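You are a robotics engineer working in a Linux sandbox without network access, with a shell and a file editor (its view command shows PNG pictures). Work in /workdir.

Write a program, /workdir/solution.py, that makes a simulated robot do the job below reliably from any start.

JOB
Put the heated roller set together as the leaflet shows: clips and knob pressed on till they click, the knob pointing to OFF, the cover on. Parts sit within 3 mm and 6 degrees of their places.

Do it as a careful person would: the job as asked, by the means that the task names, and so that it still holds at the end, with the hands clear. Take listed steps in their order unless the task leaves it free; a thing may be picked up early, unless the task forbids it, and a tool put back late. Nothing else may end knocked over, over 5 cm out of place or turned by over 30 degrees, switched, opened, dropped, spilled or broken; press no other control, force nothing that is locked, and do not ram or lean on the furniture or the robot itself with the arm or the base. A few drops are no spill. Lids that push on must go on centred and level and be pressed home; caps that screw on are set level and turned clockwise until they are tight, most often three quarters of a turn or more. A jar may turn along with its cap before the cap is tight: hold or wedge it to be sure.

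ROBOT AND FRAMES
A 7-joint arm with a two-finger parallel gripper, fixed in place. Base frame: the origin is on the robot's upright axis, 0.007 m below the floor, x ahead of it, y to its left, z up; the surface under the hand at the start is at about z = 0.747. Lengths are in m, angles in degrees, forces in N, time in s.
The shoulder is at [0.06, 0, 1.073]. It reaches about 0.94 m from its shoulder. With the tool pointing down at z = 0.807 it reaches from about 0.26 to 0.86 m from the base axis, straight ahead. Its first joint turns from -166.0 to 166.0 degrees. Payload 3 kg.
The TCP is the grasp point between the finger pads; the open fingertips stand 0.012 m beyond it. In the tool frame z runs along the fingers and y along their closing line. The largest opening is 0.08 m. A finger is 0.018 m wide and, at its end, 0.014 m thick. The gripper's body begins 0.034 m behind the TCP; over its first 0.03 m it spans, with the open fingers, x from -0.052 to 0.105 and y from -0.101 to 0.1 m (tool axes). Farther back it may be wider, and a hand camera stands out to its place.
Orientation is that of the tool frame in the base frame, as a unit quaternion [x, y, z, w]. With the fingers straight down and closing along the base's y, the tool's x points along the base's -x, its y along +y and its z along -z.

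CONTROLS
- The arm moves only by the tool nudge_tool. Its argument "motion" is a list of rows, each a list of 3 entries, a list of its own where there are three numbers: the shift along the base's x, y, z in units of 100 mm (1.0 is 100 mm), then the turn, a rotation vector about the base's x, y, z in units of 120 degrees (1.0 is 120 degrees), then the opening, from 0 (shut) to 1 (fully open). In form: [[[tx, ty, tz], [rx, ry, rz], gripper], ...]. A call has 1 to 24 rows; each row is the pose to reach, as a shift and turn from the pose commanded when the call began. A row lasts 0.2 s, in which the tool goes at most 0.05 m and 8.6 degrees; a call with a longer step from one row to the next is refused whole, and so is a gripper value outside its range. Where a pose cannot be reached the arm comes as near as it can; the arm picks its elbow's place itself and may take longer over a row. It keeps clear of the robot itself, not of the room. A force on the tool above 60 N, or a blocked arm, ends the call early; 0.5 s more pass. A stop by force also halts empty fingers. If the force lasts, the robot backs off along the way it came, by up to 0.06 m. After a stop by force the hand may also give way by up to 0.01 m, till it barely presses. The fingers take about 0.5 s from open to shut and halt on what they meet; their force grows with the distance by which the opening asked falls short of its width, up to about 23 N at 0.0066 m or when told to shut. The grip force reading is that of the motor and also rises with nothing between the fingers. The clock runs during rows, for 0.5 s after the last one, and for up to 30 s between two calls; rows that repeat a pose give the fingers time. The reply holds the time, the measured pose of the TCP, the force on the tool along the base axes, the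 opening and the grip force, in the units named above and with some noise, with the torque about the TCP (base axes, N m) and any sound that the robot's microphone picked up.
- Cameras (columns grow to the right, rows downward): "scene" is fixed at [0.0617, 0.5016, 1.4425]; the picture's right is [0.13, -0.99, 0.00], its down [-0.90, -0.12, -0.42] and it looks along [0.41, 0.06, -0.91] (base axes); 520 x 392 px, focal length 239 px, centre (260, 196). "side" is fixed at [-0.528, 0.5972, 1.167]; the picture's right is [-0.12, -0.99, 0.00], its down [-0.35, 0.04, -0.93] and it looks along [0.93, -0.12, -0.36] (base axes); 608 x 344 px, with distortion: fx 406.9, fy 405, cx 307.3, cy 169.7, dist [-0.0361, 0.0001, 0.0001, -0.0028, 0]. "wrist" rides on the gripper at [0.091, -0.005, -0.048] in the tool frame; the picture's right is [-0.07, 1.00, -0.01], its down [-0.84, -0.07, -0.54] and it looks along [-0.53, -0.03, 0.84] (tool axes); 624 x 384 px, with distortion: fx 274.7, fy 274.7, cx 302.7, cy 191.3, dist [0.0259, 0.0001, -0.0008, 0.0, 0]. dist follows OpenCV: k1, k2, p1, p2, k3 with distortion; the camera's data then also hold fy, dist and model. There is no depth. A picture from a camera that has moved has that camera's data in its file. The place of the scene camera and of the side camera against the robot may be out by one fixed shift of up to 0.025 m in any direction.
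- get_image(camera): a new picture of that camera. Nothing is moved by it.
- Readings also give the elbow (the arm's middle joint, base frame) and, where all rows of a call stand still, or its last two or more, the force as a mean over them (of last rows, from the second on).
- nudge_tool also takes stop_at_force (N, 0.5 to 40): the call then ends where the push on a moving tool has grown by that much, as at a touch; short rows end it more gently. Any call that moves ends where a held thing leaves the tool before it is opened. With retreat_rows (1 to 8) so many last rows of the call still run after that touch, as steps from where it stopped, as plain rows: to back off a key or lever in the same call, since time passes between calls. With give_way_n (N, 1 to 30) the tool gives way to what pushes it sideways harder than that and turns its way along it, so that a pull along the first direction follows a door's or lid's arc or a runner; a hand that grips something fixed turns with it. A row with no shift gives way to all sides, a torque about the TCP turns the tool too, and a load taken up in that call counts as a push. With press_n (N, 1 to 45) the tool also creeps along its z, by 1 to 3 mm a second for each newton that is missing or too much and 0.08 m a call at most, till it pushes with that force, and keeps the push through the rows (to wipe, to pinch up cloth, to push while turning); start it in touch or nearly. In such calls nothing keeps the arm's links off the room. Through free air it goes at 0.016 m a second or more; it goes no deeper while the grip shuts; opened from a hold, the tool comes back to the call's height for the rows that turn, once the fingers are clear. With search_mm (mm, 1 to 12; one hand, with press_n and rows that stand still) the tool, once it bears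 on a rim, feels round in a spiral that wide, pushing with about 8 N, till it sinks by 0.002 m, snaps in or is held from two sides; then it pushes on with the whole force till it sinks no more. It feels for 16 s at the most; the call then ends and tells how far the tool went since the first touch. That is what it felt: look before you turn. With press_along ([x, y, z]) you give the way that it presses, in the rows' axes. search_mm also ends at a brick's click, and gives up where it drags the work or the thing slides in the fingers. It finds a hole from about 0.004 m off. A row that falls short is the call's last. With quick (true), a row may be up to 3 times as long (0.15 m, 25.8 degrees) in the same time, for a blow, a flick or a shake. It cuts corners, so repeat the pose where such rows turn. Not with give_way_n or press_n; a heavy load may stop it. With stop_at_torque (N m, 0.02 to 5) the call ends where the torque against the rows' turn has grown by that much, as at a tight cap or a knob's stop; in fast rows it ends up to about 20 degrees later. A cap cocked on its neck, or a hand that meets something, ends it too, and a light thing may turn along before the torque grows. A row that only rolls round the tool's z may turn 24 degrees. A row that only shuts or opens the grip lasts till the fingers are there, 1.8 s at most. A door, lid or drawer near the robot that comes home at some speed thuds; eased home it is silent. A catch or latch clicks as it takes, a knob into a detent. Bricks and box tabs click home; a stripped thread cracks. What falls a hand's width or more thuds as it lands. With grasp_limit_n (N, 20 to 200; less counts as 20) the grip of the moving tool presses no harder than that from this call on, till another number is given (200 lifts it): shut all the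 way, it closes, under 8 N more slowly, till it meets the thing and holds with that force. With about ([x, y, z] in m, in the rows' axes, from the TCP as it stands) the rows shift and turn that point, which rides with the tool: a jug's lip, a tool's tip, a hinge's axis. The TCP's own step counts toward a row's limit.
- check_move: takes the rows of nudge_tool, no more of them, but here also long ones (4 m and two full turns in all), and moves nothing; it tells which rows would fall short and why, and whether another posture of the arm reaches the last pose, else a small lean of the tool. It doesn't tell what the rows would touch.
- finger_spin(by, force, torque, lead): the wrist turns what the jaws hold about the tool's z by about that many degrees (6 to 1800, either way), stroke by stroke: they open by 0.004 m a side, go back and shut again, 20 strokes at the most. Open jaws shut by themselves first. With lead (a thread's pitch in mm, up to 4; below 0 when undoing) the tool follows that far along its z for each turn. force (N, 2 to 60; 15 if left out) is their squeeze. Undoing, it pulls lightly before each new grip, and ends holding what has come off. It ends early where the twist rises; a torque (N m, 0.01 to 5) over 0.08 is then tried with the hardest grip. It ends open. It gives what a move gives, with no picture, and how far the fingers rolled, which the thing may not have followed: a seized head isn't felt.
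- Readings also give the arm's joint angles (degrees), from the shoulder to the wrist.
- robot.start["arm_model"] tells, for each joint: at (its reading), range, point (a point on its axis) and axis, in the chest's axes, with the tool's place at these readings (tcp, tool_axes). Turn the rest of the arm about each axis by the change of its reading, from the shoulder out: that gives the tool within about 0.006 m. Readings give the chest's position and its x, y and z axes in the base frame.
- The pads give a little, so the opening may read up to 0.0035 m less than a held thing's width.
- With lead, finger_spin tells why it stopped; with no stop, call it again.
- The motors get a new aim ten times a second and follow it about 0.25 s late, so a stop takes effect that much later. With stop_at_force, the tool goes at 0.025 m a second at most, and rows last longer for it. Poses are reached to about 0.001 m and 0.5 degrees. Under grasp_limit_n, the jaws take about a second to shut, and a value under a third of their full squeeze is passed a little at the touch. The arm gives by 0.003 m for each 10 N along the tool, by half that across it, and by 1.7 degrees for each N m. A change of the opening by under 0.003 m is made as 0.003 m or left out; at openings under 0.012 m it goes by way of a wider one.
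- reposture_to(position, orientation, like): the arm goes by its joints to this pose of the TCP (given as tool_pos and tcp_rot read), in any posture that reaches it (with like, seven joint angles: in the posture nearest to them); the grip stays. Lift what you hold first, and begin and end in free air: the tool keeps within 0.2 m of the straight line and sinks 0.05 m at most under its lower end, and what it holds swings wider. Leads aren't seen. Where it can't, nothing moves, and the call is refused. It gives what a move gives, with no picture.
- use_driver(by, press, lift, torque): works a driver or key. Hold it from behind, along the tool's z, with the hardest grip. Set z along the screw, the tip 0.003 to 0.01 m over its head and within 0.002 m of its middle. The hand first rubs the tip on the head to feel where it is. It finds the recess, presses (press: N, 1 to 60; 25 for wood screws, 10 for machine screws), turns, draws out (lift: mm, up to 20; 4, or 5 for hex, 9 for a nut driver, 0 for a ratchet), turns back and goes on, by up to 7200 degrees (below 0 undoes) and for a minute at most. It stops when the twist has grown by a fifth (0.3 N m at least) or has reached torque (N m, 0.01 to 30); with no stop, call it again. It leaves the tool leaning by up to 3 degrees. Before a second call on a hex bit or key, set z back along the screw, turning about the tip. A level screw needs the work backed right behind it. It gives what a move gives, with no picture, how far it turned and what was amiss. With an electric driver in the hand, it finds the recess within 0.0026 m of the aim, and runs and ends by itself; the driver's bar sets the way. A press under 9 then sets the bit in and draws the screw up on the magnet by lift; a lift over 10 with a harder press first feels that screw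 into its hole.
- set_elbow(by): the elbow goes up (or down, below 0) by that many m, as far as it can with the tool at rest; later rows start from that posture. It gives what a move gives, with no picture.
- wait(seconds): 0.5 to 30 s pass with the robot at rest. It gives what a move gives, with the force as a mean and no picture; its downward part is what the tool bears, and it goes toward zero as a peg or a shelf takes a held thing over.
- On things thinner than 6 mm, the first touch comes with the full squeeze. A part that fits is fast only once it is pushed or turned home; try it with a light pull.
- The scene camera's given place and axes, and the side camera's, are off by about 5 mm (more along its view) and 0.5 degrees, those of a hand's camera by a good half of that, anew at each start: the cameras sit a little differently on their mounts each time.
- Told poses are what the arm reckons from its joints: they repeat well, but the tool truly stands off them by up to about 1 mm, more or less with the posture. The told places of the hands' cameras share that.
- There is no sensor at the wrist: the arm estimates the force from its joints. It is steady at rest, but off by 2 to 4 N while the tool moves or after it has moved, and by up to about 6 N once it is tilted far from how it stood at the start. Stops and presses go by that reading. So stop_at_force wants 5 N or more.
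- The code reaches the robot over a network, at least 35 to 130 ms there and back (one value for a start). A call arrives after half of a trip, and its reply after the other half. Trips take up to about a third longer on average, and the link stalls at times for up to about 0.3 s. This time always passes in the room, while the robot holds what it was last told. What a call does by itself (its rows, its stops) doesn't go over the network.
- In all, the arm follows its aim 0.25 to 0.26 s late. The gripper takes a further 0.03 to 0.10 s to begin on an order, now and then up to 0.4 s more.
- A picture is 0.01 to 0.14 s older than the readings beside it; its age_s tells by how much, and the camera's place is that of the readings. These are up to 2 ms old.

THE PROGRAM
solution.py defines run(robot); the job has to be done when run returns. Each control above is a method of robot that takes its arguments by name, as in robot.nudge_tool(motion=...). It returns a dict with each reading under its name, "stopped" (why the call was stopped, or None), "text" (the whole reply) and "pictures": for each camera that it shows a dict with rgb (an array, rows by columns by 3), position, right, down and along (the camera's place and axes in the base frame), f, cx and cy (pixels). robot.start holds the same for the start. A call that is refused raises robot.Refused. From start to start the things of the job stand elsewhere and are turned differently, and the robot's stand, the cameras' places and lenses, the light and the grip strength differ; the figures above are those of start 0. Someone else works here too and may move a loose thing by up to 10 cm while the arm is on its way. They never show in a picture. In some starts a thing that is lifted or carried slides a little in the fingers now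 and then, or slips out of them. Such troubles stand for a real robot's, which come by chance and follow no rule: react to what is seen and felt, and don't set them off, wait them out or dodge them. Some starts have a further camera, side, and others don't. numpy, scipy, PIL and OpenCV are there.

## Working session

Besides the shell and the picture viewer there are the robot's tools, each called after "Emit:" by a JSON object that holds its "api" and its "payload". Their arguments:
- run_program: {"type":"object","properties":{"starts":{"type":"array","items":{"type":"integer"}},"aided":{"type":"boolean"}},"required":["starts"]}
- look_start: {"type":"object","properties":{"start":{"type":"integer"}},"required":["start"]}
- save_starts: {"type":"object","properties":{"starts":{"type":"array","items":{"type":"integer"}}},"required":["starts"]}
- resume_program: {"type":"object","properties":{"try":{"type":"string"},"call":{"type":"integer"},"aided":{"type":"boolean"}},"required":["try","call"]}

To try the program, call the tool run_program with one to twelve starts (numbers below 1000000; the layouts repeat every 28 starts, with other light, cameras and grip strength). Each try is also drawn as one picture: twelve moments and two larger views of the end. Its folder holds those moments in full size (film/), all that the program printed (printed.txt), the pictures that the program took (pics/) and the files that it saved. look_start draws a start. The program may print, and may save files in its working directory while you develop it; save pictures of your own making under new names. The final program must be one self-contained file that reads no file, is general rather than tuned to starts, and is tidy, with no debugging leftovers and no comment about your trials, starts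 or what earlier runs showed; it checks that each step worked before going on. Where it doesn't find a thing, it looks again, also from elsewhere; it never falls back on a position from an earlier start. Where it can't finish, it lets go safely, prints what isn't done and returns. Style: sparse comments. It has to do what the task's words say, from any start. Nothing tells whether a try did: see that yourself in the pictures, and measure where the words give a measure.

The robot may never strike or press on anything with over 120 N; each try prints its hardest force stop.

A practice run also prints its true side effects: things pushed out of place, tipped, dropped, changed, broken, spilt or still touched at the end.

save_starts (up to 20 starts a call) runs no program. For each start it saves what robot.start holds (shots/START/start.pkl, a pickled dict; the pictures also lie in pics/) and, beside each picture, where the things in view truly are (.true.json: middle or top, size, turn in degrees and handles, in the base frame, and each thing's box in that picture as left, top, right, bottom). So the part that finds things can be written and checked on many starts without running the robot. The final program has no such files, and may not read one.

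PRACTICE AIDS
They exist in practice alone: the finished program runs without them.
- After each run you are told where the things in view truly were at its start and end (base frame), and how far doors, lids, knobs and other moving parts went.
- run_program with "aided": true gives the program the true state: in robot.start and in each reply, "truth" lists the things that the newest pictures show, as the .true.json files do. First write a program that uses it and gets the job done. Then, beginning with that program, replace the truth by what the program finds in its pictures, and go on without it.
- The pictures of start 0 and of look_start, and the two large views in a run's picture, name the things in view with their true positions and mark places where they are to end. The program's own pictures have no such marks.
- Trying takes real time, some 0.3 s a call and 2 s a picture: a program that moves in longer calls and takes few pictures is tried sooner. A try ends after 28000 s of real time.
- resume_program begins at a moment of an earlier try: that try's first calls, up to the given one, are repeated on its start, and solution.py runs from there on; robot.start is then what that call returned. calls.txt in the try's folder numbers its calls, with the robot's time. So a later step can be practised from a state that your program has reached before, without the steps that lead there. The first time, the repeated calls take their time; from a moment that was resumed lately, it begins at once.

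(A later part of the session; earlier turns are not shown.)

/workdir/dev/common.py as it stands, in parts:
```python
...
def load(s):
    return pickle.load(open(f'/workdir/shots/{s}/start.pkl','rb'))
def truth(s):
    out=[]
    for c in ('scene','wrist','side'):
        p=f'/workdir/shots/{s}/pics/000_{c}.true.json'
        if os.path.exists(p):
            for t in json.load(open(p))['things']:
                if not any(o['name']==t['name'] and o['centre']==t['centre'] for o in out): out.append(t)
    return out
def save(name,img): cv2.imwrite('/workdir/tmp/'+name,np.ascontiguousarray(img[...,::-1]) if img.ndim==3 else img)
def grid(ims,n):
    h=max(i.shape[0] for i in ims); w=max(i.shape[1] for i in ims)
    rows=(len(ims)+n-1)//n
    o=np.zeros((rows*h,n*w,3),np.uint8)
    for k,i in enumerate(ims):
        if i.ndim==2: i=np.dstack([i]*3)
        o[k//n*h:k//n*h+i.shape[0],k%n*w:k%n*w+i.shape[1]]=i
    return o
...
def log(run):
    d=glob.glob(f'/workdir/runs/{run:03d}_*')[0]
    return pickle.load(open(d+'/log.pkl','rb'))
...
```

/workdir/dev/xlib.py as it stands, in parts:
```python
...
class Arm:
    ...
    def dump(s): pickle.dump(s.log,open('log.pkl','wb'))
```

```bash
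cd /workdir/dev; mkdir -p src; cat > src/10_geom.py <<'E'
"""Assembles the heated roller set: rollers, clips, knob and cover, in the leaflet's order.

Every part is a small solid model that is fitted to the edges in the wrist camera's
pictures. The same models keep the hand clear of the things around it.
"""
import itertools

import cv2
import numpy as np
from scipy.optimize import minimize
from scipy.spatial import ConvexHull
from scipy.spatial.transform import Rotation

MM = 0.001
EYE = np.eye(3)
X, Y, Z = EYE
SHOULDER = np.array([0.06, 0.0, 1.073])


# ---------------------------------------------------------------- geometry

def norm(v):
    return np.linalg.norm(v, axis=-1)


def unit(v):
    return v / (norm(v)[..., None] + 1e-12)


def dot(a, b):
    return np.sum(a * b, axis=-1)


def turn(rotvec):
    """The matrix of a rotation vector given in degrees."""
    return cv2.Rodrigues(np.radians(np.asarray(rotvec, float)))[0]


def rotvec(matrix):
    return Rotation.from_matrix(matrix).as_rotvec(degrees=True)


def swing(a, b):
    """The shortest rotation that takes direction a to direction b."""
    axis = np.cross(a, b)
    return turn(unit(axis) * np.degrees(np.arctan2(norm(axis), a @ b)))


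def wrap(angle):
    return (angle + 180.0) % 360.0 - 180.0


def heading(v):
    return np.degrees(np.arctan2(v[1], v[0]))


def toward(angle):
    return np.array([np.cos(np.radians(angle)), np.sin(np.radians(angle)), 0.0])


def azimuth(p):
    return heading(p - SHOULDER)


def radius(p):
    return norm((p - SHOULDER)[..., :2])


def at_height(p, z):
    return np.array([p[0], p[1], z])


def spread(limit, step):
    n = int(round(limit / step))
    return np.arange(-n, n + 1) * step


class Solid:
    """A box, or a cylinder along z, with rounded edges. Measures are given in mm."""

    def __init__(self, colour, centre, half, bevel, is_round):
        self.colour, self.is_round = colour, is_round
        self.centre, self.half, self.bevel = np.array(centre) * MM, np.array(half) * MM, bevel * MM

    def distance(self, points):
        q = np.abs(points - self.centre)
        if self.is_round:
            q = np.stack([np.hypot(q[:, 0], q[:, 1]), q[:, 2]], 1) - self.half[1:]
        else:
            q = q - self.half
        return norm(np.maximum(q, 0)) + np.minimum(q.max(1), 0)

    def hit(self, origin, rays):
        o = origin - self.centre
        rays = rays + 1e-12
        a, b = (-self.half - o) / rays, (self.half - o) / rays
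        near, far = np.minimum(a, b).max(1), np.maximum(a, b).min(1)
        if self.is_round:
            flat = dot(rays[:, :2], rays[:, :2])
            mid = -(rays[:, :2] @ o[:2]) / flat
            room = mid ** 2 - (o[:2] @ o[:2] - self.half[0] ** 2) / flat
            chord = np.where(room > 0, np.sqrt(np.abs(room)), -1.0)
            near, far = np.maximum(near, mid - chord), np.minimum(far, mid + chord)
        return np.where((near < far) & (near > 0), near, np.inf)

    def edges(self, spacing):
        """Rows of: a point on the core of an edge, and the normals of the two faces that meet there."""
        core, rows = self.half - self.bevel, []
        if self.is_round:
            count = max(12, int(2 * np.pi * self.half[0] / spacing))
            for k, end in itertools.product(range(count), (Z, -Z)):
                out = toward(360 * k / count)
                rows.append((self.centre + (out + end) * core, out, end))
            return rows
        for axis, sa, sb in itertools.product(range(3), (1, -1), (1, -1)):
            a, b = sa * EYE[axis - 1], sb * EYE[axis - 2]
            count = int(2 * core[axis] / spacing + 0.37)
            for k in range(count):
                along = EYE[axis] * ((2 * k + 1) / count - 1)
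                rows.append((self.centre + (a + b + along) * core, a, b))
        return rows

    def flanks(self, eye, spacing):
        """Points and normals of the two lines along which a cylinder's side is seen edge on."""
        to_eye = (eye - self.centre) * [1, 1, 0]
        count = int(2 * (self.half[2] - self.bevel) / spacing + 0.37)
        if not self.is_round or count == 0 or norm(to_eye) < 1.5 * self.half[0]:
            return np.zeros((0, 3)), np.zeros((0, 3))
        open_by = np.degrees(np.arccos(self.half[0] / norm(to_eye)))
        normals = np.repeat([toward(heading(to_eye) + s * open_by) for s in (1, -1)], count, 0)
        heights = np.tile((2 * np.arange(count) + 1) / count - 1, 2) * (self.half[2] - self.bevel)
        return self.centre + normals * self.half[0] + heights[:, None] * Z, normals


def box(colour, x, y, half_x, half_y, bottom, top, bevel=0.0):
    return Solid(colour, (x, y, (bottom + top) / 2), (half_x, half_y, (top - bottom) / 2), bevel, False)


def cylinder(colour, x, y, r, bottom, top, bevel=0.0):
    return Solid(colour, (x, y, (bottom + top) / 2), (r, r, (top - bottom) / 2), bevel, True)


class Shape:
    """Solids around an origin in the middle of the underside. Colours in `faint` give no edges."""

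    def __init__(self, name, solids, spacing=2.0, faint=()):
        self.name, self.solids, self.spacing = name, solids, spacing * MM
        self.colour = solids[0].colour
        self.low = np.min([s.centre - s.half for s in solids], 0)
        self.high = np.max([s.centre + s.half for s in solids], 0)
        self.drawn = [k for k, s in enumerate(solids) if s.colour not in faint]
        rows = [(k, row) for k in self.drawn for row in solids[k].edges(self.spacing)]
        self.owner = np.array([k for k, _ in rows], int)
        self.rows = np.array([row for _, row in rows]).reshape(-1, 3, 3)
        self.bevel = np.array([solids[k].bevel for k in self.owner])

    def outline(self, eye):
        """Silhouette points, the same without rounding, outward normals, tangents and their solids."""
        core, a, b = self.rows.transpose(1, 0, 2)
        sharp = core + (a + b) * self.bevel[:, None]
        keep = (dot(a, sharp - eye) < 0) != (dot(b, sharp - eye) < 0)
        core, a, b, sharp = core[keep], a[keep], b[keep], sharp[keep]
        tangent = np.cross(a, b)
        normal = unit(np.cross(tangent, sharp - eye))
        normal *= np.sign(dot(normal, a + b))[:, None]
        pieces = [(core + normal * self.bevel[keep, None], sharp, normal, tangent, self.owner[keep])]
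        for k in self.drawn:
            p, n = self.solids[k].flanks(eye, self.spacing)
            pieces.append((p, p, n, np.tile(Z, (len(p), 1)), np.full(len(p), k)))
        return [np.concatenate(column) for column in zip(*pieces)]


class Body:
    """A shape with a pose and a scale."""

    def __init__(self, shape, p, R=EYE, scale=1.0):
        self.shape, self.p, self.R, self.scale = shape, np.asarray(p, float), R, scale

    def world(self, points):
        return self.p + self.scale * np.asarray(points) @ self.R.T

    def local(self, points):
        return (points - self.p) @ self.R / self.scale

    def carried(self, p, R):
        """This body, given in the frame (p, R), in the frame outside."""
        return Body(self.shape, p + R @ self.p, R @ self.R, self.scale)

    def within(self, p, R):
        return Body(self.shape, (self.p - p) @ R, R.T @ self.R, self.scale)

    def moved(self, shift, R=EYE, about=None):
        about = self.middle if about is None else about
        return Body(self.shape, about + shift + R @ (self.p - about), R @ self.R, self.scale)

    def distance(self, points):
        local = self.local(points)
        return self.scale * np.min([s.distance(local) for s in self.shape.solids], 0)

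    @property
    def middle(self):
        return self.world((self.shape.low + self.shape.high) / 2)

    @property
    def size(self):
        return (self.shape.high - self.shape.low) * self.scale

    @property
    def corners(self):
        return self.world(list(itertools.product(*zip(self.shape.low, self.shape.high))))

    @property
    def tilt(self):
        return np.degrees(np.arccos(np.clip(self.R[2, 2], -1, 1)))


def trace(bodies, origin, rays):
    """For each ray the distance to the first hit, the index of the body and the colour there."""
    depth, which = np.full(len(rays), np.inf), np.full(len(rays), -1)
    colour = np.full(len(rays), "", "U8")
    for k, body in enumerate(bodies):
        near = np.flatnonzero(norm(np.cross(rays, body.middle - origin)) < norm(body.size) / 2)
        o, local = body.local(origin), rays[near] @ body.R
        for solid in body.shape.solids if len(near) else ():
            t = solid.hit(o, local) * body.scale
            first = t < depth[near]
            depth[near[first]], which[near[first]], colour[near[first]] = t[first], k, solid.colour
    return depth, which, colour


E
cat > src/30_vision.py <<'E'
# ---------------------------------------------------------------- pictures

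def sample(image, uv, nearest=False):
    uv = np.asarray(uv, np.float32)
    flat = uv.reshape(-1, 2)
    padded = np.resize(flat, (len(flat) // 1024 + 1, 1024, 2))
    out = cv2.remap(image, padded, None, cv2.INTER_NEAREST if nearest else cv2.INTER_LINEAR)
    return out.reshape((-1,) + image.shape[2:])[:len(flat)].reshape(uv.shape[:-1] + image.shape[2:])


def ramp(value, low, high):
    return np.clip((value - low) / (high - low), 0, 1)


class View:
    """A picture with its camera. A wrist picture also knows the tool's pose and what the hand hides."""

    def __init__(self, picture, tool=None, gap=0.0):
        self.rgb = np.asarray(picture["rgb"], np.float32)
        self.told = (np.array(picture["position"], float), Rotation.from_matrix(
            np.array([picture[k] for k in ("right", "down", "along")], float).T).as_matrix())
        self.eye, self.axes = self.told
        self.focal = np.array([picture["f"], picture.get("fy", picture["f"])])
        self.centre = np.array([picture["cx"], picture["cy"]]) - 0.5
        self.dist = np.array(picture.get("dist", np.zeros(5)), float)
        self.tool, self.tints = tool, {}
        self.clear = np.zeros(self.rgb.shape[:2], np.float32)
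        self.clear[3:-3, 3:-3] = 1
        for solid in hand_solids(gap)[:5] if tool else ():
            corners = solid.centre + (solid.half + 0.0025) * np.array(list(itertools.product((1, -1), repeat=3)))
            points = self.project(tool[0] + corners @ tool[1].T)
            cv2.fillConvexPoly(self.clear, cv2.convexHull(points.astype(np.int32)), 0)
        soft = cv2.GaussianBlur(self.rgb, (0, 0), 0.7)
        self.hsv = cv2.cvtColor(soft / 255, cv2.COLOR_RGB2HSV)
        logs = np.log(soft + 14)
        self.light = logs.mean(2)
        logs -= 0.65 * self.light[..., None]
        gx, gy = (cv2.Sobel(logs, cv2.CV_32F, k, 1 - k, scale=1 / 8) for k in (1, 0))
        self.tensor = np.dstack([dot(gx, gx), dot(gx, gy), dot(gy, gy)])

    def remount(self, mount):
        """Applies the camera's mounting error: a shift and a rotation vector in the tool frame."""
        self.eye = self.told[0] + self.tool[1] @ mount[:3]
        self.axes = turn(self.tool[1] @ mount[3:]) @ self.told[1]

    def project(self, points):
        q = (points - self.eye) @ self.axes
        x, y = (q[..., k] / np.maximum(q[..., 2], 0.005) for k in (0, 1))
        k1, k2, p1, p2, k3 = self.dist
        r = np.minimum(x * x + y * y, 2.6)
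        gain = 1 + r * (k1 + r * (k2 + r * k3)) + 2 * (p1 * np.clip(y, -2, 2) + p2 * np.clip(x, -2, 2))
        return np.stack([x * gain + p2 * r, y * gain + p1 * r], -1) * self.focal + self.centre

    def shows(self, points):
        return sample(self.clear, self.project(points)) > 0.99

    def tint(self, colour):
        """How well each pixel matches a colour, from 0 to 1."""
        if colour not in self.tints:
            hue, width, pale = TINTS[colour]
            off = np.abs(wrap(self.hsv[..., 0] - hue))
            self.tints[colour] = (ramp(off, width + 8, width) * ramp(self.hsv[..., 1], pale, pale + 0.1)
                                  * ramp(self.hsv[..., 2], 0.03, 0.06)).astype(np.float32)
        return self.tints[colour]

    def contrast(self, uv, normal):
        """The strength of an edge across `normal` at these pixels."""
        t = sample(self.tensor, uv)
        nx, ny = normal[..., 0], normal[..., 1]
        across = np.maximum(t[..., 0] * nx * nx + 2 * t[..., 1] * nx * ny + t[..., 2] * ny * ny, 0)
        return across ** 1.5 / (t[..., 0] + t[..., 2] + 1e-9)


class Outline:
    """The edges of a body that a view should show, given the other bodies."""

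    def __init__(self, view, body, others=()):
        local, sharp, normal, tangent, owner = body.shape.outline(body.local(view.eye))
        points, sharp, normal = body.world(local), body.world(sharp), normal @ body.R.T
        colour = np.array([s.colour for s in body.shape.solids])[owner]
        distance = norm(points - view.eye)
        pixel = normal * distance[:, None] / view.focal[0]
        bodies = [body] + [b for b in others if b.shape is not COVER]
        _, which, inside = trace(bodies, view.eye, unit(points - 0.8 * pixel - view.eye))
        depth, _, outside = trace(bodies, view.eye, unit(sharp + 1.5 * pixel - view.eye))
        keep = (which == 0) & (inside == colour) & (outside != colour) & (depth > distance - 0.012)
        self.whole = max(1, np.sum(keep | (which > 0)))
        keep &= view.shows(points)
        self.view, self.local, self.colour = view, local[keep], colour[keep]
        self.uv = view.project(points[keep])
        along = view.project(points[keep] + 1e-4 * tangent[keep] @ body.R.T) - self.uv
        self.normal = unit(along[:, ::-1] * [1, -1])
        self.normal *= np.sign(dot(self.normal, view.project((points + pixel)[keep]) - self.uv))[:, None]

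    def support(self, uv):
        """The mean evidence for the edges when they lie at uv."""
        strength = self.view.contrast(uv, self.normal.astype(np.float32))
        seen = sample(self.view.clear, uv, nearest=True)
        return np.sum(seen * strength / (strength + 0.03), -1) / (np.sum(seen, -1) * 0.7 + 0.3 * len(self.uv) + 1e-6)

    def match(self, reach):
        """The nearest strong edge across each sample, within `reach` pixels, and its weight."""
        steps = spread(reach + 2, 0.25)
        line = self.uv[:, None] + steps[:, None] * self.normal[:, None]
        sideways = self.normal[:, None, ::-1] * [1, -1]
        strength = sum(self.view.contrast(line + k * sideways, self.normal[:, None]) for k in (-1, 0, 1)) / 3
        peak = (strength >= np.roll(strength, 1, 1)) & (strength > np.roll(strength, -1, 1)) & (np.abs(steps) <= reach)
        evidence = peak * strength / (strength + 0.03)
        best = np.argmax(evidence * np.exp(-0.4 * (steps / reach) ** 2), 1)
        rgb = sum(sample(self.view.rgb, line + k * sideways) for k in (-1, 0, 1))
        rgb -= 0.5 * rgb.mean(2, keepdims=True)
        slope = norm(np.roll(rgb, 2, 1) - np.roll(rgb, -2, 1))[:, 2:-2] ** 2 + 1e-6
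        offset = steps[best]
        for _ in range(3):
            pull = slope * np.exp(-0.5 * (steps[2:-2] - offset[:, None]) ** 2)
            offset = pull @ steps[2:-2] / pull.sum(1)
        return offset, evidence[np.arange(len(best)), best]

    def equations(self, body, offset, weight, reach):
        """Robustly weighted misses in pixels, the points, and the misses' gradients by the points."""
        points = body.world(self.local)
        uv = self.view.project(points)
        miss = dot(uv - self.uv, self.normal) - offset
        slope = np.stack([dot(self.view.project(points + 1e-5 * e) - uv, self.normal) for e in EYE], 1) / 1e-5
        w = weight / np.sqrt(1 + (miss / (0.25 * reach)) ** 2)
        return w * miss, points, w[:, None] * slope

    def quality(self):
        """The share of the visible edges that the picture confirms."""
        if len(self.uv) < 12:
            return 0.0
        offset, weight = self.match(2.0)
        return float(np.mean((np.abs(offset) < 1.2) & (weight > 0.3)))


def twist_rows(slope, arm, frame):
    return np.hstack([slope @ frame, np.radians(np.cross(arm, slope) @ frame)])


def fit(views, body, others, shift, angle, frame=EYE, about=None, reaches=(4.0, 2.5, 2.0)):
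    """Fits a body to the edges. `shift` and `angle` tell how far it may be off along the frame's axes."""
    about = body.middle if about is None else about
    sigma, x, start = np.concatenate([shift, angle]), np.zeros(6), body
    for reach in reaches:
        outlines = [o for o in (Outline(v, body, others) for v in views) if len(o.uv) >= 8]
        matches = [o.match(reach) for o in outlines]
        for _ in range(4):
            H, g = np.eye(6), x.copy()
            for outline, match in zip(outlines, matches):
                miss, points, slope = outline.equations(body, *match, reach)
                J = twist_rows(slope, points - about, frame) * sigma
                H, g = H + J.T @ J, g + J.T @ miss
            x = x - np.linalg.solve(H, g)
            body = start.moved(frame @ (x * sigma)[:3], turn(frame @ (x * sigma)[3:]), about)
    return body


def slide(view, body, others, shifts):
    """The best of some shifts of a body, with its support."""
    outline = Outline(view, body, others)
    if len(outline.uv) < 8:
        return 0.0, body
    support = outline.support(view.project(body.world(outline.local) + shifts[:, None]))
    return support.max(), body.moved(shifts[np.argmax(support)])


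def lattice(limit, step, a=X, b=Y):
    u = spread(limit, step)
    return (u[:, None, None] * a + u[None, :, None] * b).reshape(-1, 3)


def calibrate(views, base):
    """Finds the base's pose and scale together with the camera's mounting error."""
    count = len(views)
    sigma = np.array([0.02] * 3 + [0.02, 0.02, 10, 0.04] + [0.003] * 3 + [0.4] * 3 + ([0.0002] * 3 + [0.02] * 3) * count)
    x, start = np.zeros(len(sigma)), base
    seen_as = [fit([v], base, (), [0.006] * 3, [0.3, 0.3, 3], reaches=(7.0, 5.0, 3.0)) for v in views]
    for reach in (3.0, 2.5, 2.0, 2.0):
        outlines = [Outline(v, b) for v, b in zip(views, seen_as)]
        matches = [o.match(reach) for o in outlines]
        for step in range(6):
            value = x * sigma
            base = Body(BASE, start.p + value[:3], turn(value[3:6]) @ start.R, start.scale * (1 + value[6]))
            mount = value[7:13]
            H, g = np.eye(len(x)), x.copy()
            for k, (outline, match) in enumerate(zip(outlines, matches)):
                view, own = outline.view, slice(13 + 6 * k, 19 + 6 * k)
                view.remount(mount)
                seen_as[k] = base.moved(value[own][:3], turn(value[own][3:]), view.eye)
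                miss, points, slope = outline.equations(seen_as[k], *match, reach if step else 40.0)
                J = np.zeros((len(miss), len(x)))
                J[:, :6], J[:, 6] = twist_rows(slope, points - base.p, EYE), dot(slope, points - base.p)
                J[:, 7:13] = -twist_rows(slope, points - view.eye, view.tool[1])
                J[:, own] = twist_rows(slope, points - view.eye, EYE)
                H, g = H + (J * sigma).T @ (J * sigma), g + (J * sigma).T @ miss
            x = x - np.linalg.solve(H, g)
    return base, mount, min(Outline(v, b).quality() for v, b in zip(views, seen_as))


E
cat > src/20_models.py <<'E'
# ---------------------------------------------------------------- the parts, in mm at scale 1

TINTS = {"plum": (312, 30, 0.22), "teal": (170, 22, 0.3), "blue": (215, 20, 0.15),
         "pink": (342, 18, 0.2), "yellow": (50, 14, 0.35), "red": (358, 16, 0.3)}


def hand_solids(gap):
    """The hand in the tool frame: fingertips, fingers, body, rear box, stalk and camera."""
    y = gap / 2 / MM
    return ([box("hand", 0, s * (y + 7), 9, 7, -7, 12) for s in (1, -1)]
            + [box("hand", 0, s * (y + 16), 10.5, 10.5, -36, -7) for s in (1, -1)]
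            + [box("hand", 0, 0, 20, 101, -60, -35), box("hand", 0, 0, 30, 104, -104, -60),
               box("hand", -37, 0, 15, 19, -92, -46), box("hand", 55, 0, 25, 8, -100, -68),
               box("hand", 92, 0, 19, 21, -90, -42)])


COVER = None
E
cat > ds.py <<'E'
from common import *
import glob as _g
exec(''.join(open(f).read() for f in sorted(_g.glob('/workdir/dev/src/*.py'))))
STARTS=[2,3,5,6,10,11,13,19,20,24,27,31]
def data(s,kinds,run=7):
    L=pickle.load(open(f'/workdir/runs/{run:03d}_start{s}/log.pkl','rb'))
    return [View(r['pictures']['wrist'],(np.array(r['pose']['tool_pos']),Rotation.from_quat(r['pose']['tcp_rot']).as_matrix()),r['pose']['finger_gap']) for n,r in L if n in kinds]
def tbase(s,shape):
    t=[t for t in truth(s) if 'base' in t['name']][0]
    c=[t for t in truth(s) if 'cover' in t['name']][0]
    return Body(shape,t['centre'][:2]+[t['foot_top_z'][0]],turn(Z*t['yaw']),(t['size'][0]+t['size'][1]+c['size'][0])/(250+180.8+236.2))
def overlay(view,bodies,others=(),zoom=3,half=None,centre=None,size=None):
    im=(255*(view.rgb/255)**.7).astype(np.uint8)
    if half is None: M=np.array([[zoom,0,0],[0,zoom,0.]]); sz=(int(im.shape[1]*zoom),int(im.shape[0]*zoom))
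    else:
        c=view.project(bodies[0].middle if centre is None else centre); zoom=size/2/half
        M=np.array([[-zoom,0,size/2+c[0]*zoom],[0,-zoom,size/2+c[1]*zoom]]); sz=(size,size)
    im=cv2.warpAffine(im,M,sz,flags=cv2.INTER_CUBIC)
    for b in bodies:
        o=Outline(view,b,[q for q in list(bodies)+list(others) if q is not b])
        if len(o.uv)==0: continue
        off,w=o.match(2.)
        for uv,d,k in zip(o.uv@M[:,:2].T+M[:,2],off,w):
            cv2.circle(im,(int(uv[0]*16),int(uv[1]*16)),12,(0,255,0) if abs(d)<1.2 and k>.3 else (255,0,0),-1,cv2.LINE_AA,4)
    return im
E
cat > fitbase.py <<'E'
from ds import *
import ds,time
P=dict(bx=125,by=90.4,bh=26,bb=4,rx=114,ry=56,rc=25,rt=34,rw=4,rb=.8,pz=28,lx=-28,ly=-62,lh=85,lw=3,lt=41,lb=.5,dp=42,dx=4,dy=8,dt=36,db=1.5,kx=91,ky=-62,cr=7.5,ct=28.5,sr=3.3,st=40,pb=54.6,yb=51.5,pf=44.5,yf=-1,pt=76,r0=11,r1=8,r2=5.5)
if os.path.exists('baseP.json'): P.update(json.load(open('baseP.json')))
def build(P,faint=()):
    g=type('o',(),P)
    S=[box('plum',0,0,g.bx,g.by,0,g.bh,g.bb),box('grey',0,g.rc,g.rx-g.rw,g.ry-g.rw,20,g.pz)]
    S+=[box('plum',s*(g.rx-g.rw/2),g.rc,g.rw/2,g.ry,20,g.rt,g.rb) for s in (1,-1)]+[box('plum',0,g.rc+s*(g.ry-g.rw/2),g.rx,g.rw/2,20,g.rt,g.rb) for s in (1,-1)]
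    S+=[box('cream',g.lx,g.ly,g.lh,g.lw,g.bh,g.lt,g.lb)]+[box('cream',g.lx+k*g.dp,g.ly,g.dx,g.dy,g.bh,g.dt,g.db) for k in range(-2,3)]
    S+=[cylinder('cream',g.kx,g.ky,g.cr,g.bh,g.ct,.3),cylinder('steel',g.kx,g.ky,g.sr,g.ct,g.st,.2)]
    r=[g.r0,g.r1,g.r2]
    S+=[cylinder('steel',(k-1.5)*g.pb,g.yb,r[c],20,g.pt,1.8) for k,c in enumerate((0,1,0,0))]+[cylinder('steel',(k-2)*g.pf,g.yf,r[c],20,g.pt,1.8) for k,c in enumerate((2,1,2,1,2))]
    return Shape('base',S,3.1,faint)
def model_step(P,build,items,free,reach,dof=6,prior=1.):
    """items: (view, body, others); per-item pose is eliminated."""
    from scipy.spatial import cKDTree
    sh=build(P); pert=[build({**P,k:P[k]+.02}) for k in free]
    H=np.eye(len(free))*prior; g=np.zeros(len(free))
    for v,b,others in items:
        b=Body(sh,b.p,b.R,b.scale); o=Outline(v,b,others)
        if len(o.uv)<20: continue
        miss,pts,slope=o.equations(b,*o.match(reach),reach)
        eye=b.local(v.eye); J=[]
        for q in pert:
            l=q.outline(eye)[0]; d,i=cKDTree(l).query(o.local); D=(l[i]-o.local)*(d<1e-4)[:,None]/.02
            J.append(dot(slope,D@b.R.T*b.scale))
        J=np.array(J).T; A=twist_rows(slope,pts-b.middle,EYE)*(np.array([.01,.01,.01,1,1,5]) if np.isscalar(dof) else dof)
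        K=np.linalg.inv(A.T@A+np.eye(6))
        H+=J.T@J-J.T@A@K@A.T@J; g+=J.T@miss-J.T@A@K@A.T@miss
    d=-np.linalg.solve(H,g)
    return {**P,**{k:round(float(P[k]+x),3) for k,x in zip(free,d)}},np.sqrt(np.diag(np.linalg.inv(H)))
if __name__=='__main__':
    V=[(s,v) for s in STARTS for v in data(s,['base'])]
    sh=build(P); B=[]
    for s,v in V:
        b=tbase(s,sh); b=slide(v,b,(),lattice(.008,.001))[1]; B.append(b)
    for it,reach in enumerate((5,4,4,3,3,2,2,2)):
        sh=build(P)
        B=[fit([v],Body(sh,b.p,b.R,b.scale),(),[.005]*3,[.5,.5,2],reaches=(reach,)) for (s,v),b in zip(V,B)]
        P,sd=model_step(P,build,[(v,b,()) for (s,v),b in zip(V,B)],[k for k in P if k not in('bx','pt')],reach)
        print(it,np.mean([Outline(v,b).quality() for (s,v),b in zip(V,B)]))
    print(P); json.dump(P,open('baseP.json','w'))
    save('a.png',grid([overlay(V[k][1],[B[k]],half=200,size=900) for k in (7,23)],2))
E
time python3 fitbase.py
```

```text
0 0.0
1 0.0
2 0.0
3 0.0
4 0.0
5 0.0
6 0.0
7 0.0
{'bx': 125, 'by': 90.4, 'bh': 26.0, 'bb': 4.0, 'rx': 114.0, 'ry': 56.0, 'rc': 25.0, 'rt': 34.0, 'rw': 4.0, 'rb': 0.8, 'pz': 28.0, 'lx': -28.0, 'ly': -62.0, 'lh': 85.0, 'lw': 3.0, 'lt': 41.0, 'lb': 0.5, 'dp': 42.0, 'dx': 4.0, 'dy': 8.0, 'dt': 36.0, 'db': 1.5, 'kx': 91.0, 'ky': -62.0, 'cr': 7.5, 'ct': 28.5, 'sr': 3.3, 'st': 40.0, 'pb': 54.6, 'yb': 51.5, 'pf': 44.5, 'yf': -1.0, 'pt': 76, 'r0': 11.0, 'r1': 8.0, 'r2': 5.5}
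real	0m9.177s
user	0m8.047s
sys	0m0.966s
```

View /workdir/tmp/a.png

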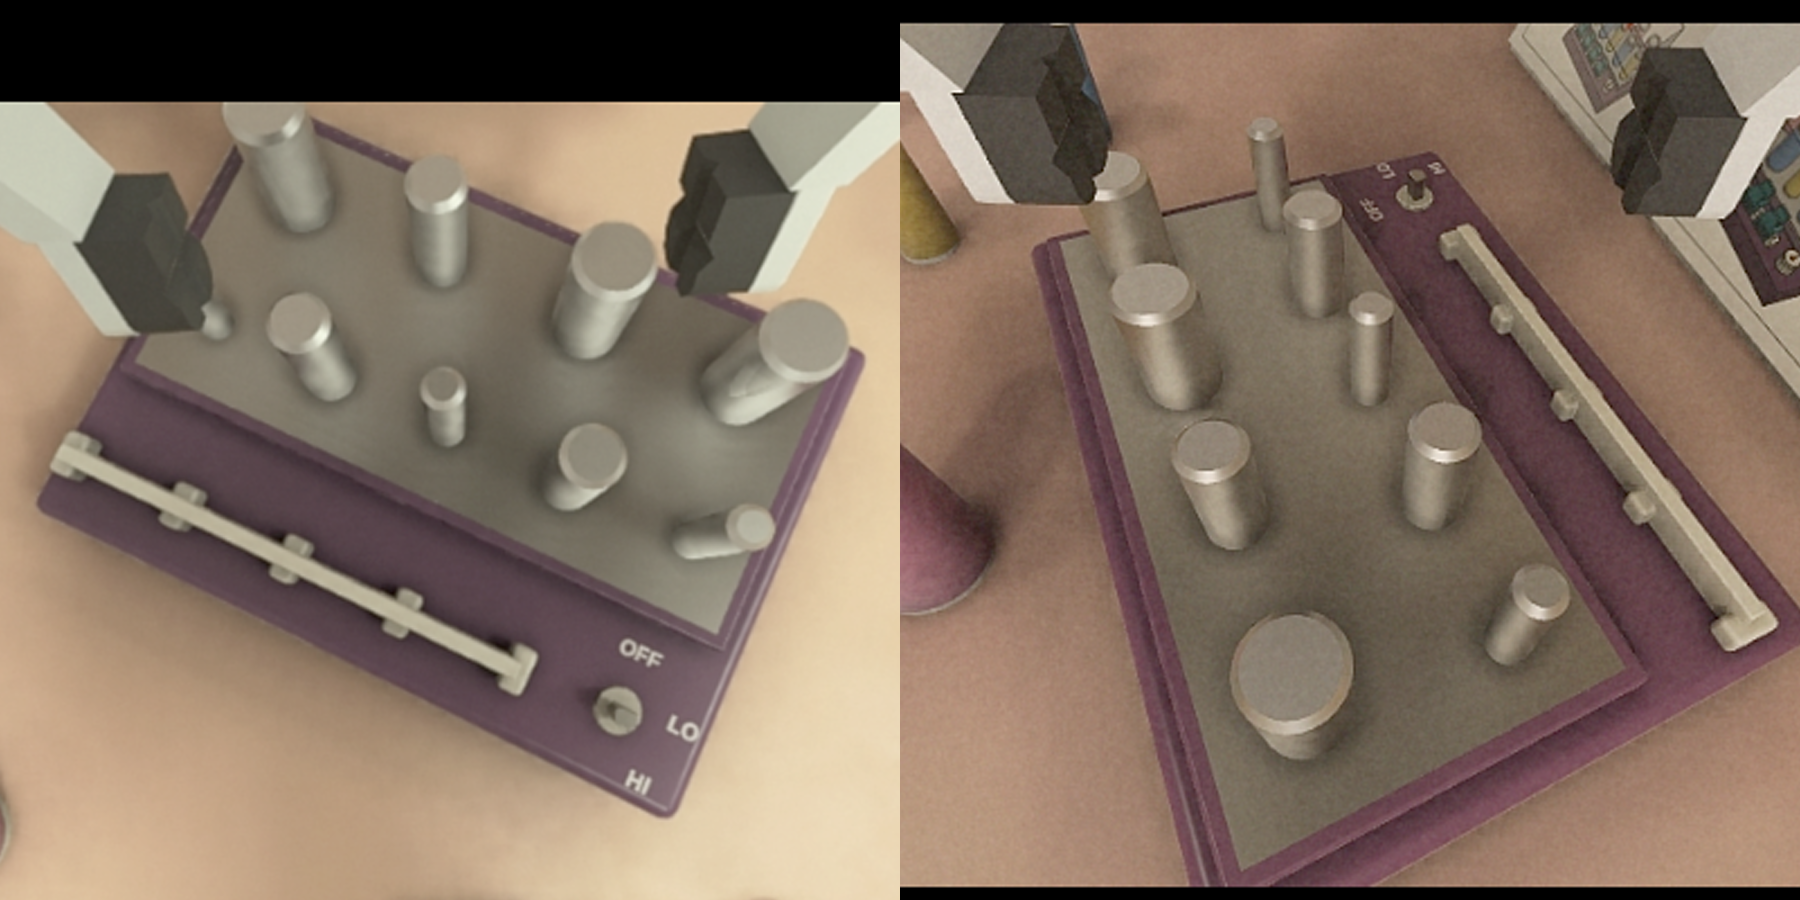

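```bash
cd /workdir/dev; cat > t.py <<'E'
from fitbase import *
v=data(3,['base'])[2]; b=tbase(3,build(P)); print(b.scale,v.clear.mean(),len(b.shape.outline(b.local(v.eye))[0]))
E
python3 t.py; sed -i 's|/(250+180.8+236.2))|/(.250+.1808+.2362))|' ds.py; time python3 fitbase.py
```

```text
0.0010329835082458771 0.8665698 1641
0 0.5343342530929559
1 0.6127333302228464
2 0.7159791649411957
3 0.8051897340417836
4 0.8368594325131132
5 0.857781117335488
6 0.8605126301356903
7 0.862736437167688
{'bx': 125, 'by': 90.287, 'bh': 29.758, 'bb': 6.613, 'rx': 117.046, 'ry': 59.238, 'rc': 25.091, 'rt': 30.693, 'rw': 7.184, 'rb': -5.267, 'pz': 36.776, 'lx': -28.867, 'ly': -65.62, 'lh': 85.347, 'lw': 2.893, 'lt': 42.802, 'lb': 0.448, 'dp': 42.448, 'dx': 4.307, 'dy': 7.751, 'dt': 38.249, 'db': 1.943, 'kx': 92.603, 'ky': -63.778, 'cr': 7.618, 'ct': 31.61, 'sr': 3.521, 'st': 41.103, 'pb': 55.9, 'yb': 52.096, 'pf': 45.325, 'yf': -1.945, 'pt': 76, 'r0': 11.985, 'r1': 9.114, 'r2': 6.18}
real	1m3.523s
user	1m38.312s
sys	0m1.068s
```

View /workdir/tmp/a.png

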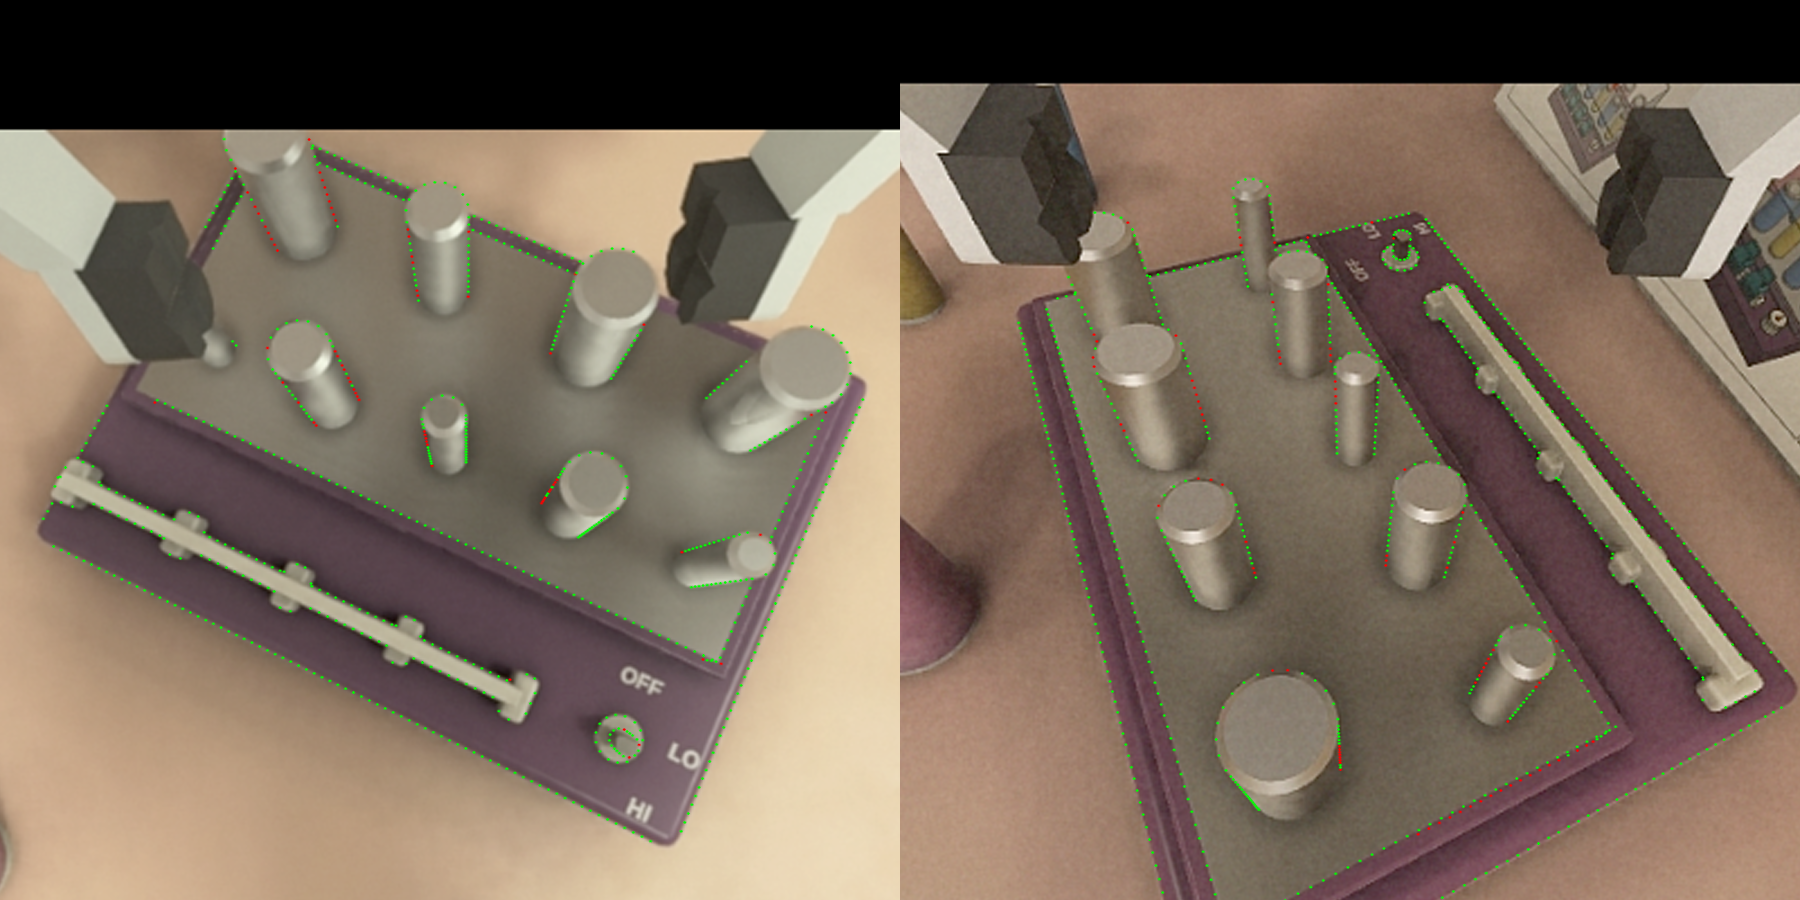

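```bash
cd /workdir/dev; python3 - <<'E'
import json
P=json.load(open('baseP.json')); P.update(rb=.5,rx=114,ry=56,rw=4,rt=36.5,pz=32,ly=-63.9,lt=44,bb=4,bh=29); json.dump(P,open('baseP.json','w'))
s=open('fitbase.py').read().replace("not in('bx','pt')","not in('bx','pt','rb','lb')").replace("(5,4,4,3,3,2,2,2)","(4,3,3,2,2,2)")
s=s.replace("overlay(V[k][1],[B[k]],half=200,size=900) for k in (7,23)],2","overlay(V[k][1],[B[k]],half=50,size=500,centre=B[k].world(np.array(c)*MM)) for k,c in ((21,(-100,-50,30)),(21,(90,-50,30)),(23,(-100,-50,30)),(31,(90,-50,30)),(51,(80,-50,30)),(51,(100,60,30)))],3")
open('fitbase.py','w').write(s)
E
export OMP_NUM_THREADS=1 OPENBLAS_NUM_THREADS=1; python3 fitbase.py
```

```text
0 0.6512067979518987
1 0.8446236999647316
2 0.8795169093498207
3 0.8834810895462023
4 0.8832029315315408
5 0.8835180766271888
{'bx': 125, 'by': 90.279, 'bh': 29.777, 'bb': 6.665, 'rx': 112.954, 'ry': 55.124, 'rc': 25.072, 'rt': 36.262, 'rw': 3.05, 'rb': 0.5, 'pz': 36.681, 'lx': -28.889, 'ly': -65.66, 'lh': 85.221, 'lw': 2.898, 'lt': 42.698, 'lb': 0.448, 'dp': 42.452, 'dx': 4.322, 'dy': 7.72, 'dt': 37.971, 'db': 1.673, 'kx': 92.627, 'ky': -63.817, 'cr': 7.623, 'ct': 31.471, 'sr': 3.511, 'st': 41.072, 'pb': 55.905, 'yb': 52.09, 'pf': 45.326, 'yf': -1.939, 'pt': 76, 'r0': 11.969, 'r1': 9.108, 'r2': 6.181}
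```

View /workdir/tmp/a.png

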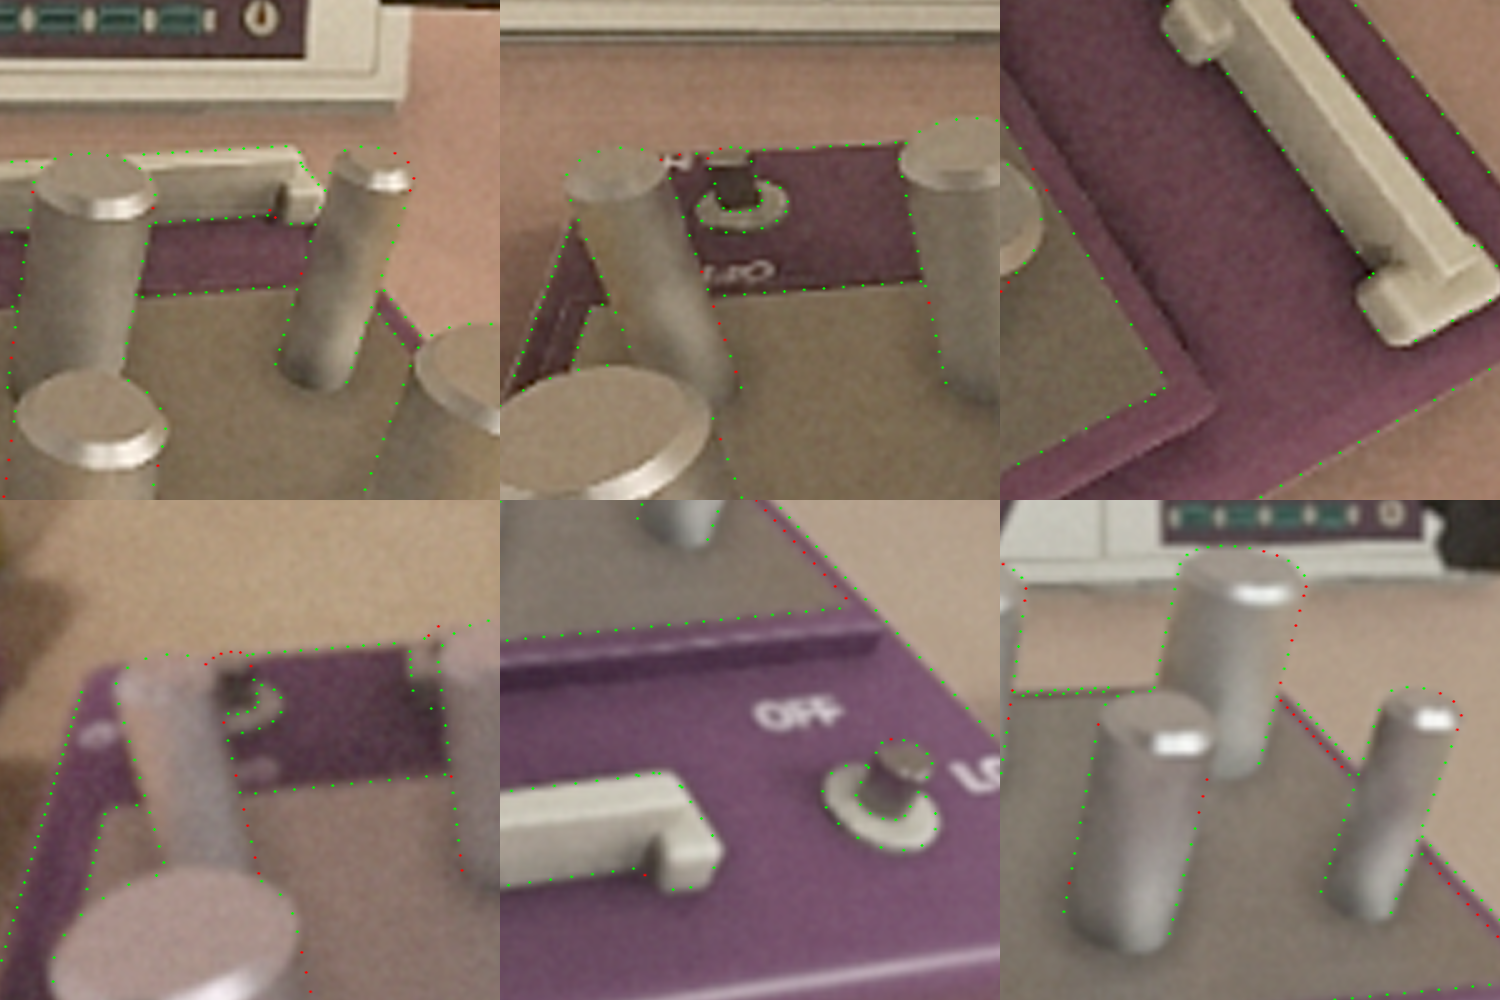

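```bash
cd /workdir/dev; export OMP_NUM_THREADS=1 OPENBLAS_NUM_THREADS=1; sed -i '1i import os; os.environ["OPENBLAS_NUM_THREADS"]="1"' common.py; python3 - <<'E'
import json
P=json.load(open('baseP.json')); P={k:v/.965 for k,v in P.items()}
P.update(pt=79,pb=58,pf=47,rx=117,ry=57,px=114,py=54,rt=37.5,rb=.8); json.dump(P,open('baseP.json','w'))
s=open('fitbase.py').read().replace("not in('bx','pt','rb','lb')","not in('pb','pf','pt','rb','lb','rw')").replace("(4,3,3,2,2,2)","(5,3,2,2,2)")
s=s.replace("g.rx-g.rw,g.ry-g.rw,20,g.pz","g.px,g.py,g.rt,g.pz")
i=s.index("    S+=[box('plum',s*"); j=s.index('\n',i); s=s[:i]+"    S+=[box('plum',0,g.rc,g.rx,g.ry,20,g.rt,g.rb)]"+s[j:]
open('fitbase.py','w').write(s)
s=open('ds.py').read().replace("(.250+.1808+.2362)","(.260+.188+.2456)"); open('ds.py','w').write(s)
E
python3 fitbase.py
cat > t.py <<'E'
from fitbase import *
ds.BASE=build(P)
cal={}
for s in STARTS:
    V=data(s,['base']); t=tbase(s,ds.BASE); t0=time.time()
    b,m,q=calibrate(V,t.moved(np.array([.002,-.002,.003])))
    cal[s]=(b.p,b.R,b.scale,m)
    d=[fit([v],b,(),[.003]*3,[.02,.02,1]) for v in V]
    print(s,((b.p-t.p)*1e3).round(1),rotvec(b.R@t.R.T).round(1)[2],round(b.scale/t.scale,4),(m[:3]*1e3).round(1),m[3:].round(2),round(q,2),'scatter',(np.std([x.p for x in d],0)*1e3).round(2),np.std([rotvec(x.R@b.R.T)[2] for x in d]).round(2),round(time.time()-t0,1))
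pickle.dump(cal,open('cal.pkl','wb'))
ims=[]
for s in (10,19,27):
    for n in ('pink','blue','yellow','knob'):
        v=data(s,[n])[0]; v.remount(cal[s][3]); t=min([t for t in truth(s) if n in t['name']],key=lambda t:radius(np.array(t['centre'])))
        ims.append(overlay(v,[],half=50 if n!='knob' else 30,size=300,centre=np.array(t['centre'])))
save('a.png',grid(ims,4))
E
python3 t.py
```

```text
0 0.8586742265786432
1 0.8757474999027214
2 0.8772582388150681
3 0.878361252577887
4 0.8794734586699489
{'bx': 129.749, 'by': 93.703, 'bh': 31.094, 'bb': 7.112, 'rx': 118.349, 'ry': 56.963, 'rc': 26.003, 'rt': 37.43, 'rw': 3.160621761658031, 'rb': 0.8, 'pz': 38.206, 'lx': -29.994, 'ly': -68.13, 'lh': 88.385, 'lw': 3.018, 'lt': 44.451, 'lb': 0.46424870466321244, 'dp': 44.058, 'dx': 4.462, 'dy': 7.997, 'dt': 39.503, 'db': 1.644, 'kx': 96.13, 'ky': -66.233, 'cr': 7.915, 'ct': 32.758, 'sr': 3.64, 'st': 42.741, 'pb': 58, 'yb': 54.031, 'pf': 47, 'yf': -2.022, 'pt': 79, 'r0': 12.414, 'r1': 9.447, 'r2': 6.409, 'px': 114.04, 'py': 54.043}
2 [0.  0.1 0.3] -0.4 1.0004 [-1.8  0.   2.3] [-0.03  0.18  0.13] 0.87 scatter [0.17 0.21 0.13] 0.04 0.9
3 [-0.   0.5 -0.5] -0.5 1.0011 [-0.4  1.1 -1. ] [-0.05  0.16  0.09] 0.86 scatter [0.1  0.08 0.1 ] 0.03 1.0
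5 [0.3 0.2 1. ] -0.4 0.9705 [ 0.9  1.2 -3.4] [0.2  0.18 0.18] 0.84 scatter [0.16 0.31 0.32] 0.05 1.0
6 [ 0.7  1.2 -0.2] -0.4 1.0117 [ 0.9 -1.   3.3] [ 0.03 -0.14  0.27] 0.88 scatter [0.09 0.09 0.25] 0.02 1.0
10 [ 0.9 -0.8 -0.3] -0.3 0.997 [ 2.   4.6 -1.1] [-0.19 -0.03  0.11] 0.91 scatter [0.1 0.1 0.2] 0.02 1.0
11 [ 0.3 -1.2 -1.1] 0.1 1.0012 [2.1 1.7 1.7] [-0.15  0.14 -0.22] 0.83 scatter [0.2  0.29 0.17] 0.07 1.1
13 [0.5 0.6 0.1] 0.2 1.0059 [-0.8  1.  -0.1] [-0.09 -0.19  0.08] 0.82 scatter [0.08 0.05 0.16] 0.03 1.1
19 [ 1.5 -0.8  5.8] -0.8 1.0188 [ 3.5  3.5 -8. ] [0.18 0.38 0.69] 0.35 scatter [0.98 0.88 0.74] 0.14 1.1
20 [-0.5 -0.6  0.4] 0.5 0.9876 [ 2.4 -1.1  0.6] [ 0.01 -0.09 -0.12] 0.9 scatter [0.08 0.04 0.33] 0.06 1.1
24 [-0.3 -0.6  0.5] 0.0 0.9916 [0.6 1.5 1.8] [0.06 0.04 0.09] 0.87 scatter [0.04 0.09 0.18] 0.02 1.0
27 [ 0.7 -0.4  0.2] 0.4 0.995 [ 1.9  3.8 -0.7] [-0.04  0.34 -0.02] 0.76 scatter [0.13 0.2  0.13] 0.03 1.0
31 [-0.3  0.1 -0.4] -0.5 0.9966 [-0.3 -0.1  0.5] [ 0.16 -0.25  0.07] 0.87 scatter [0.05 0.06 0.04] 0.02 1.1
```

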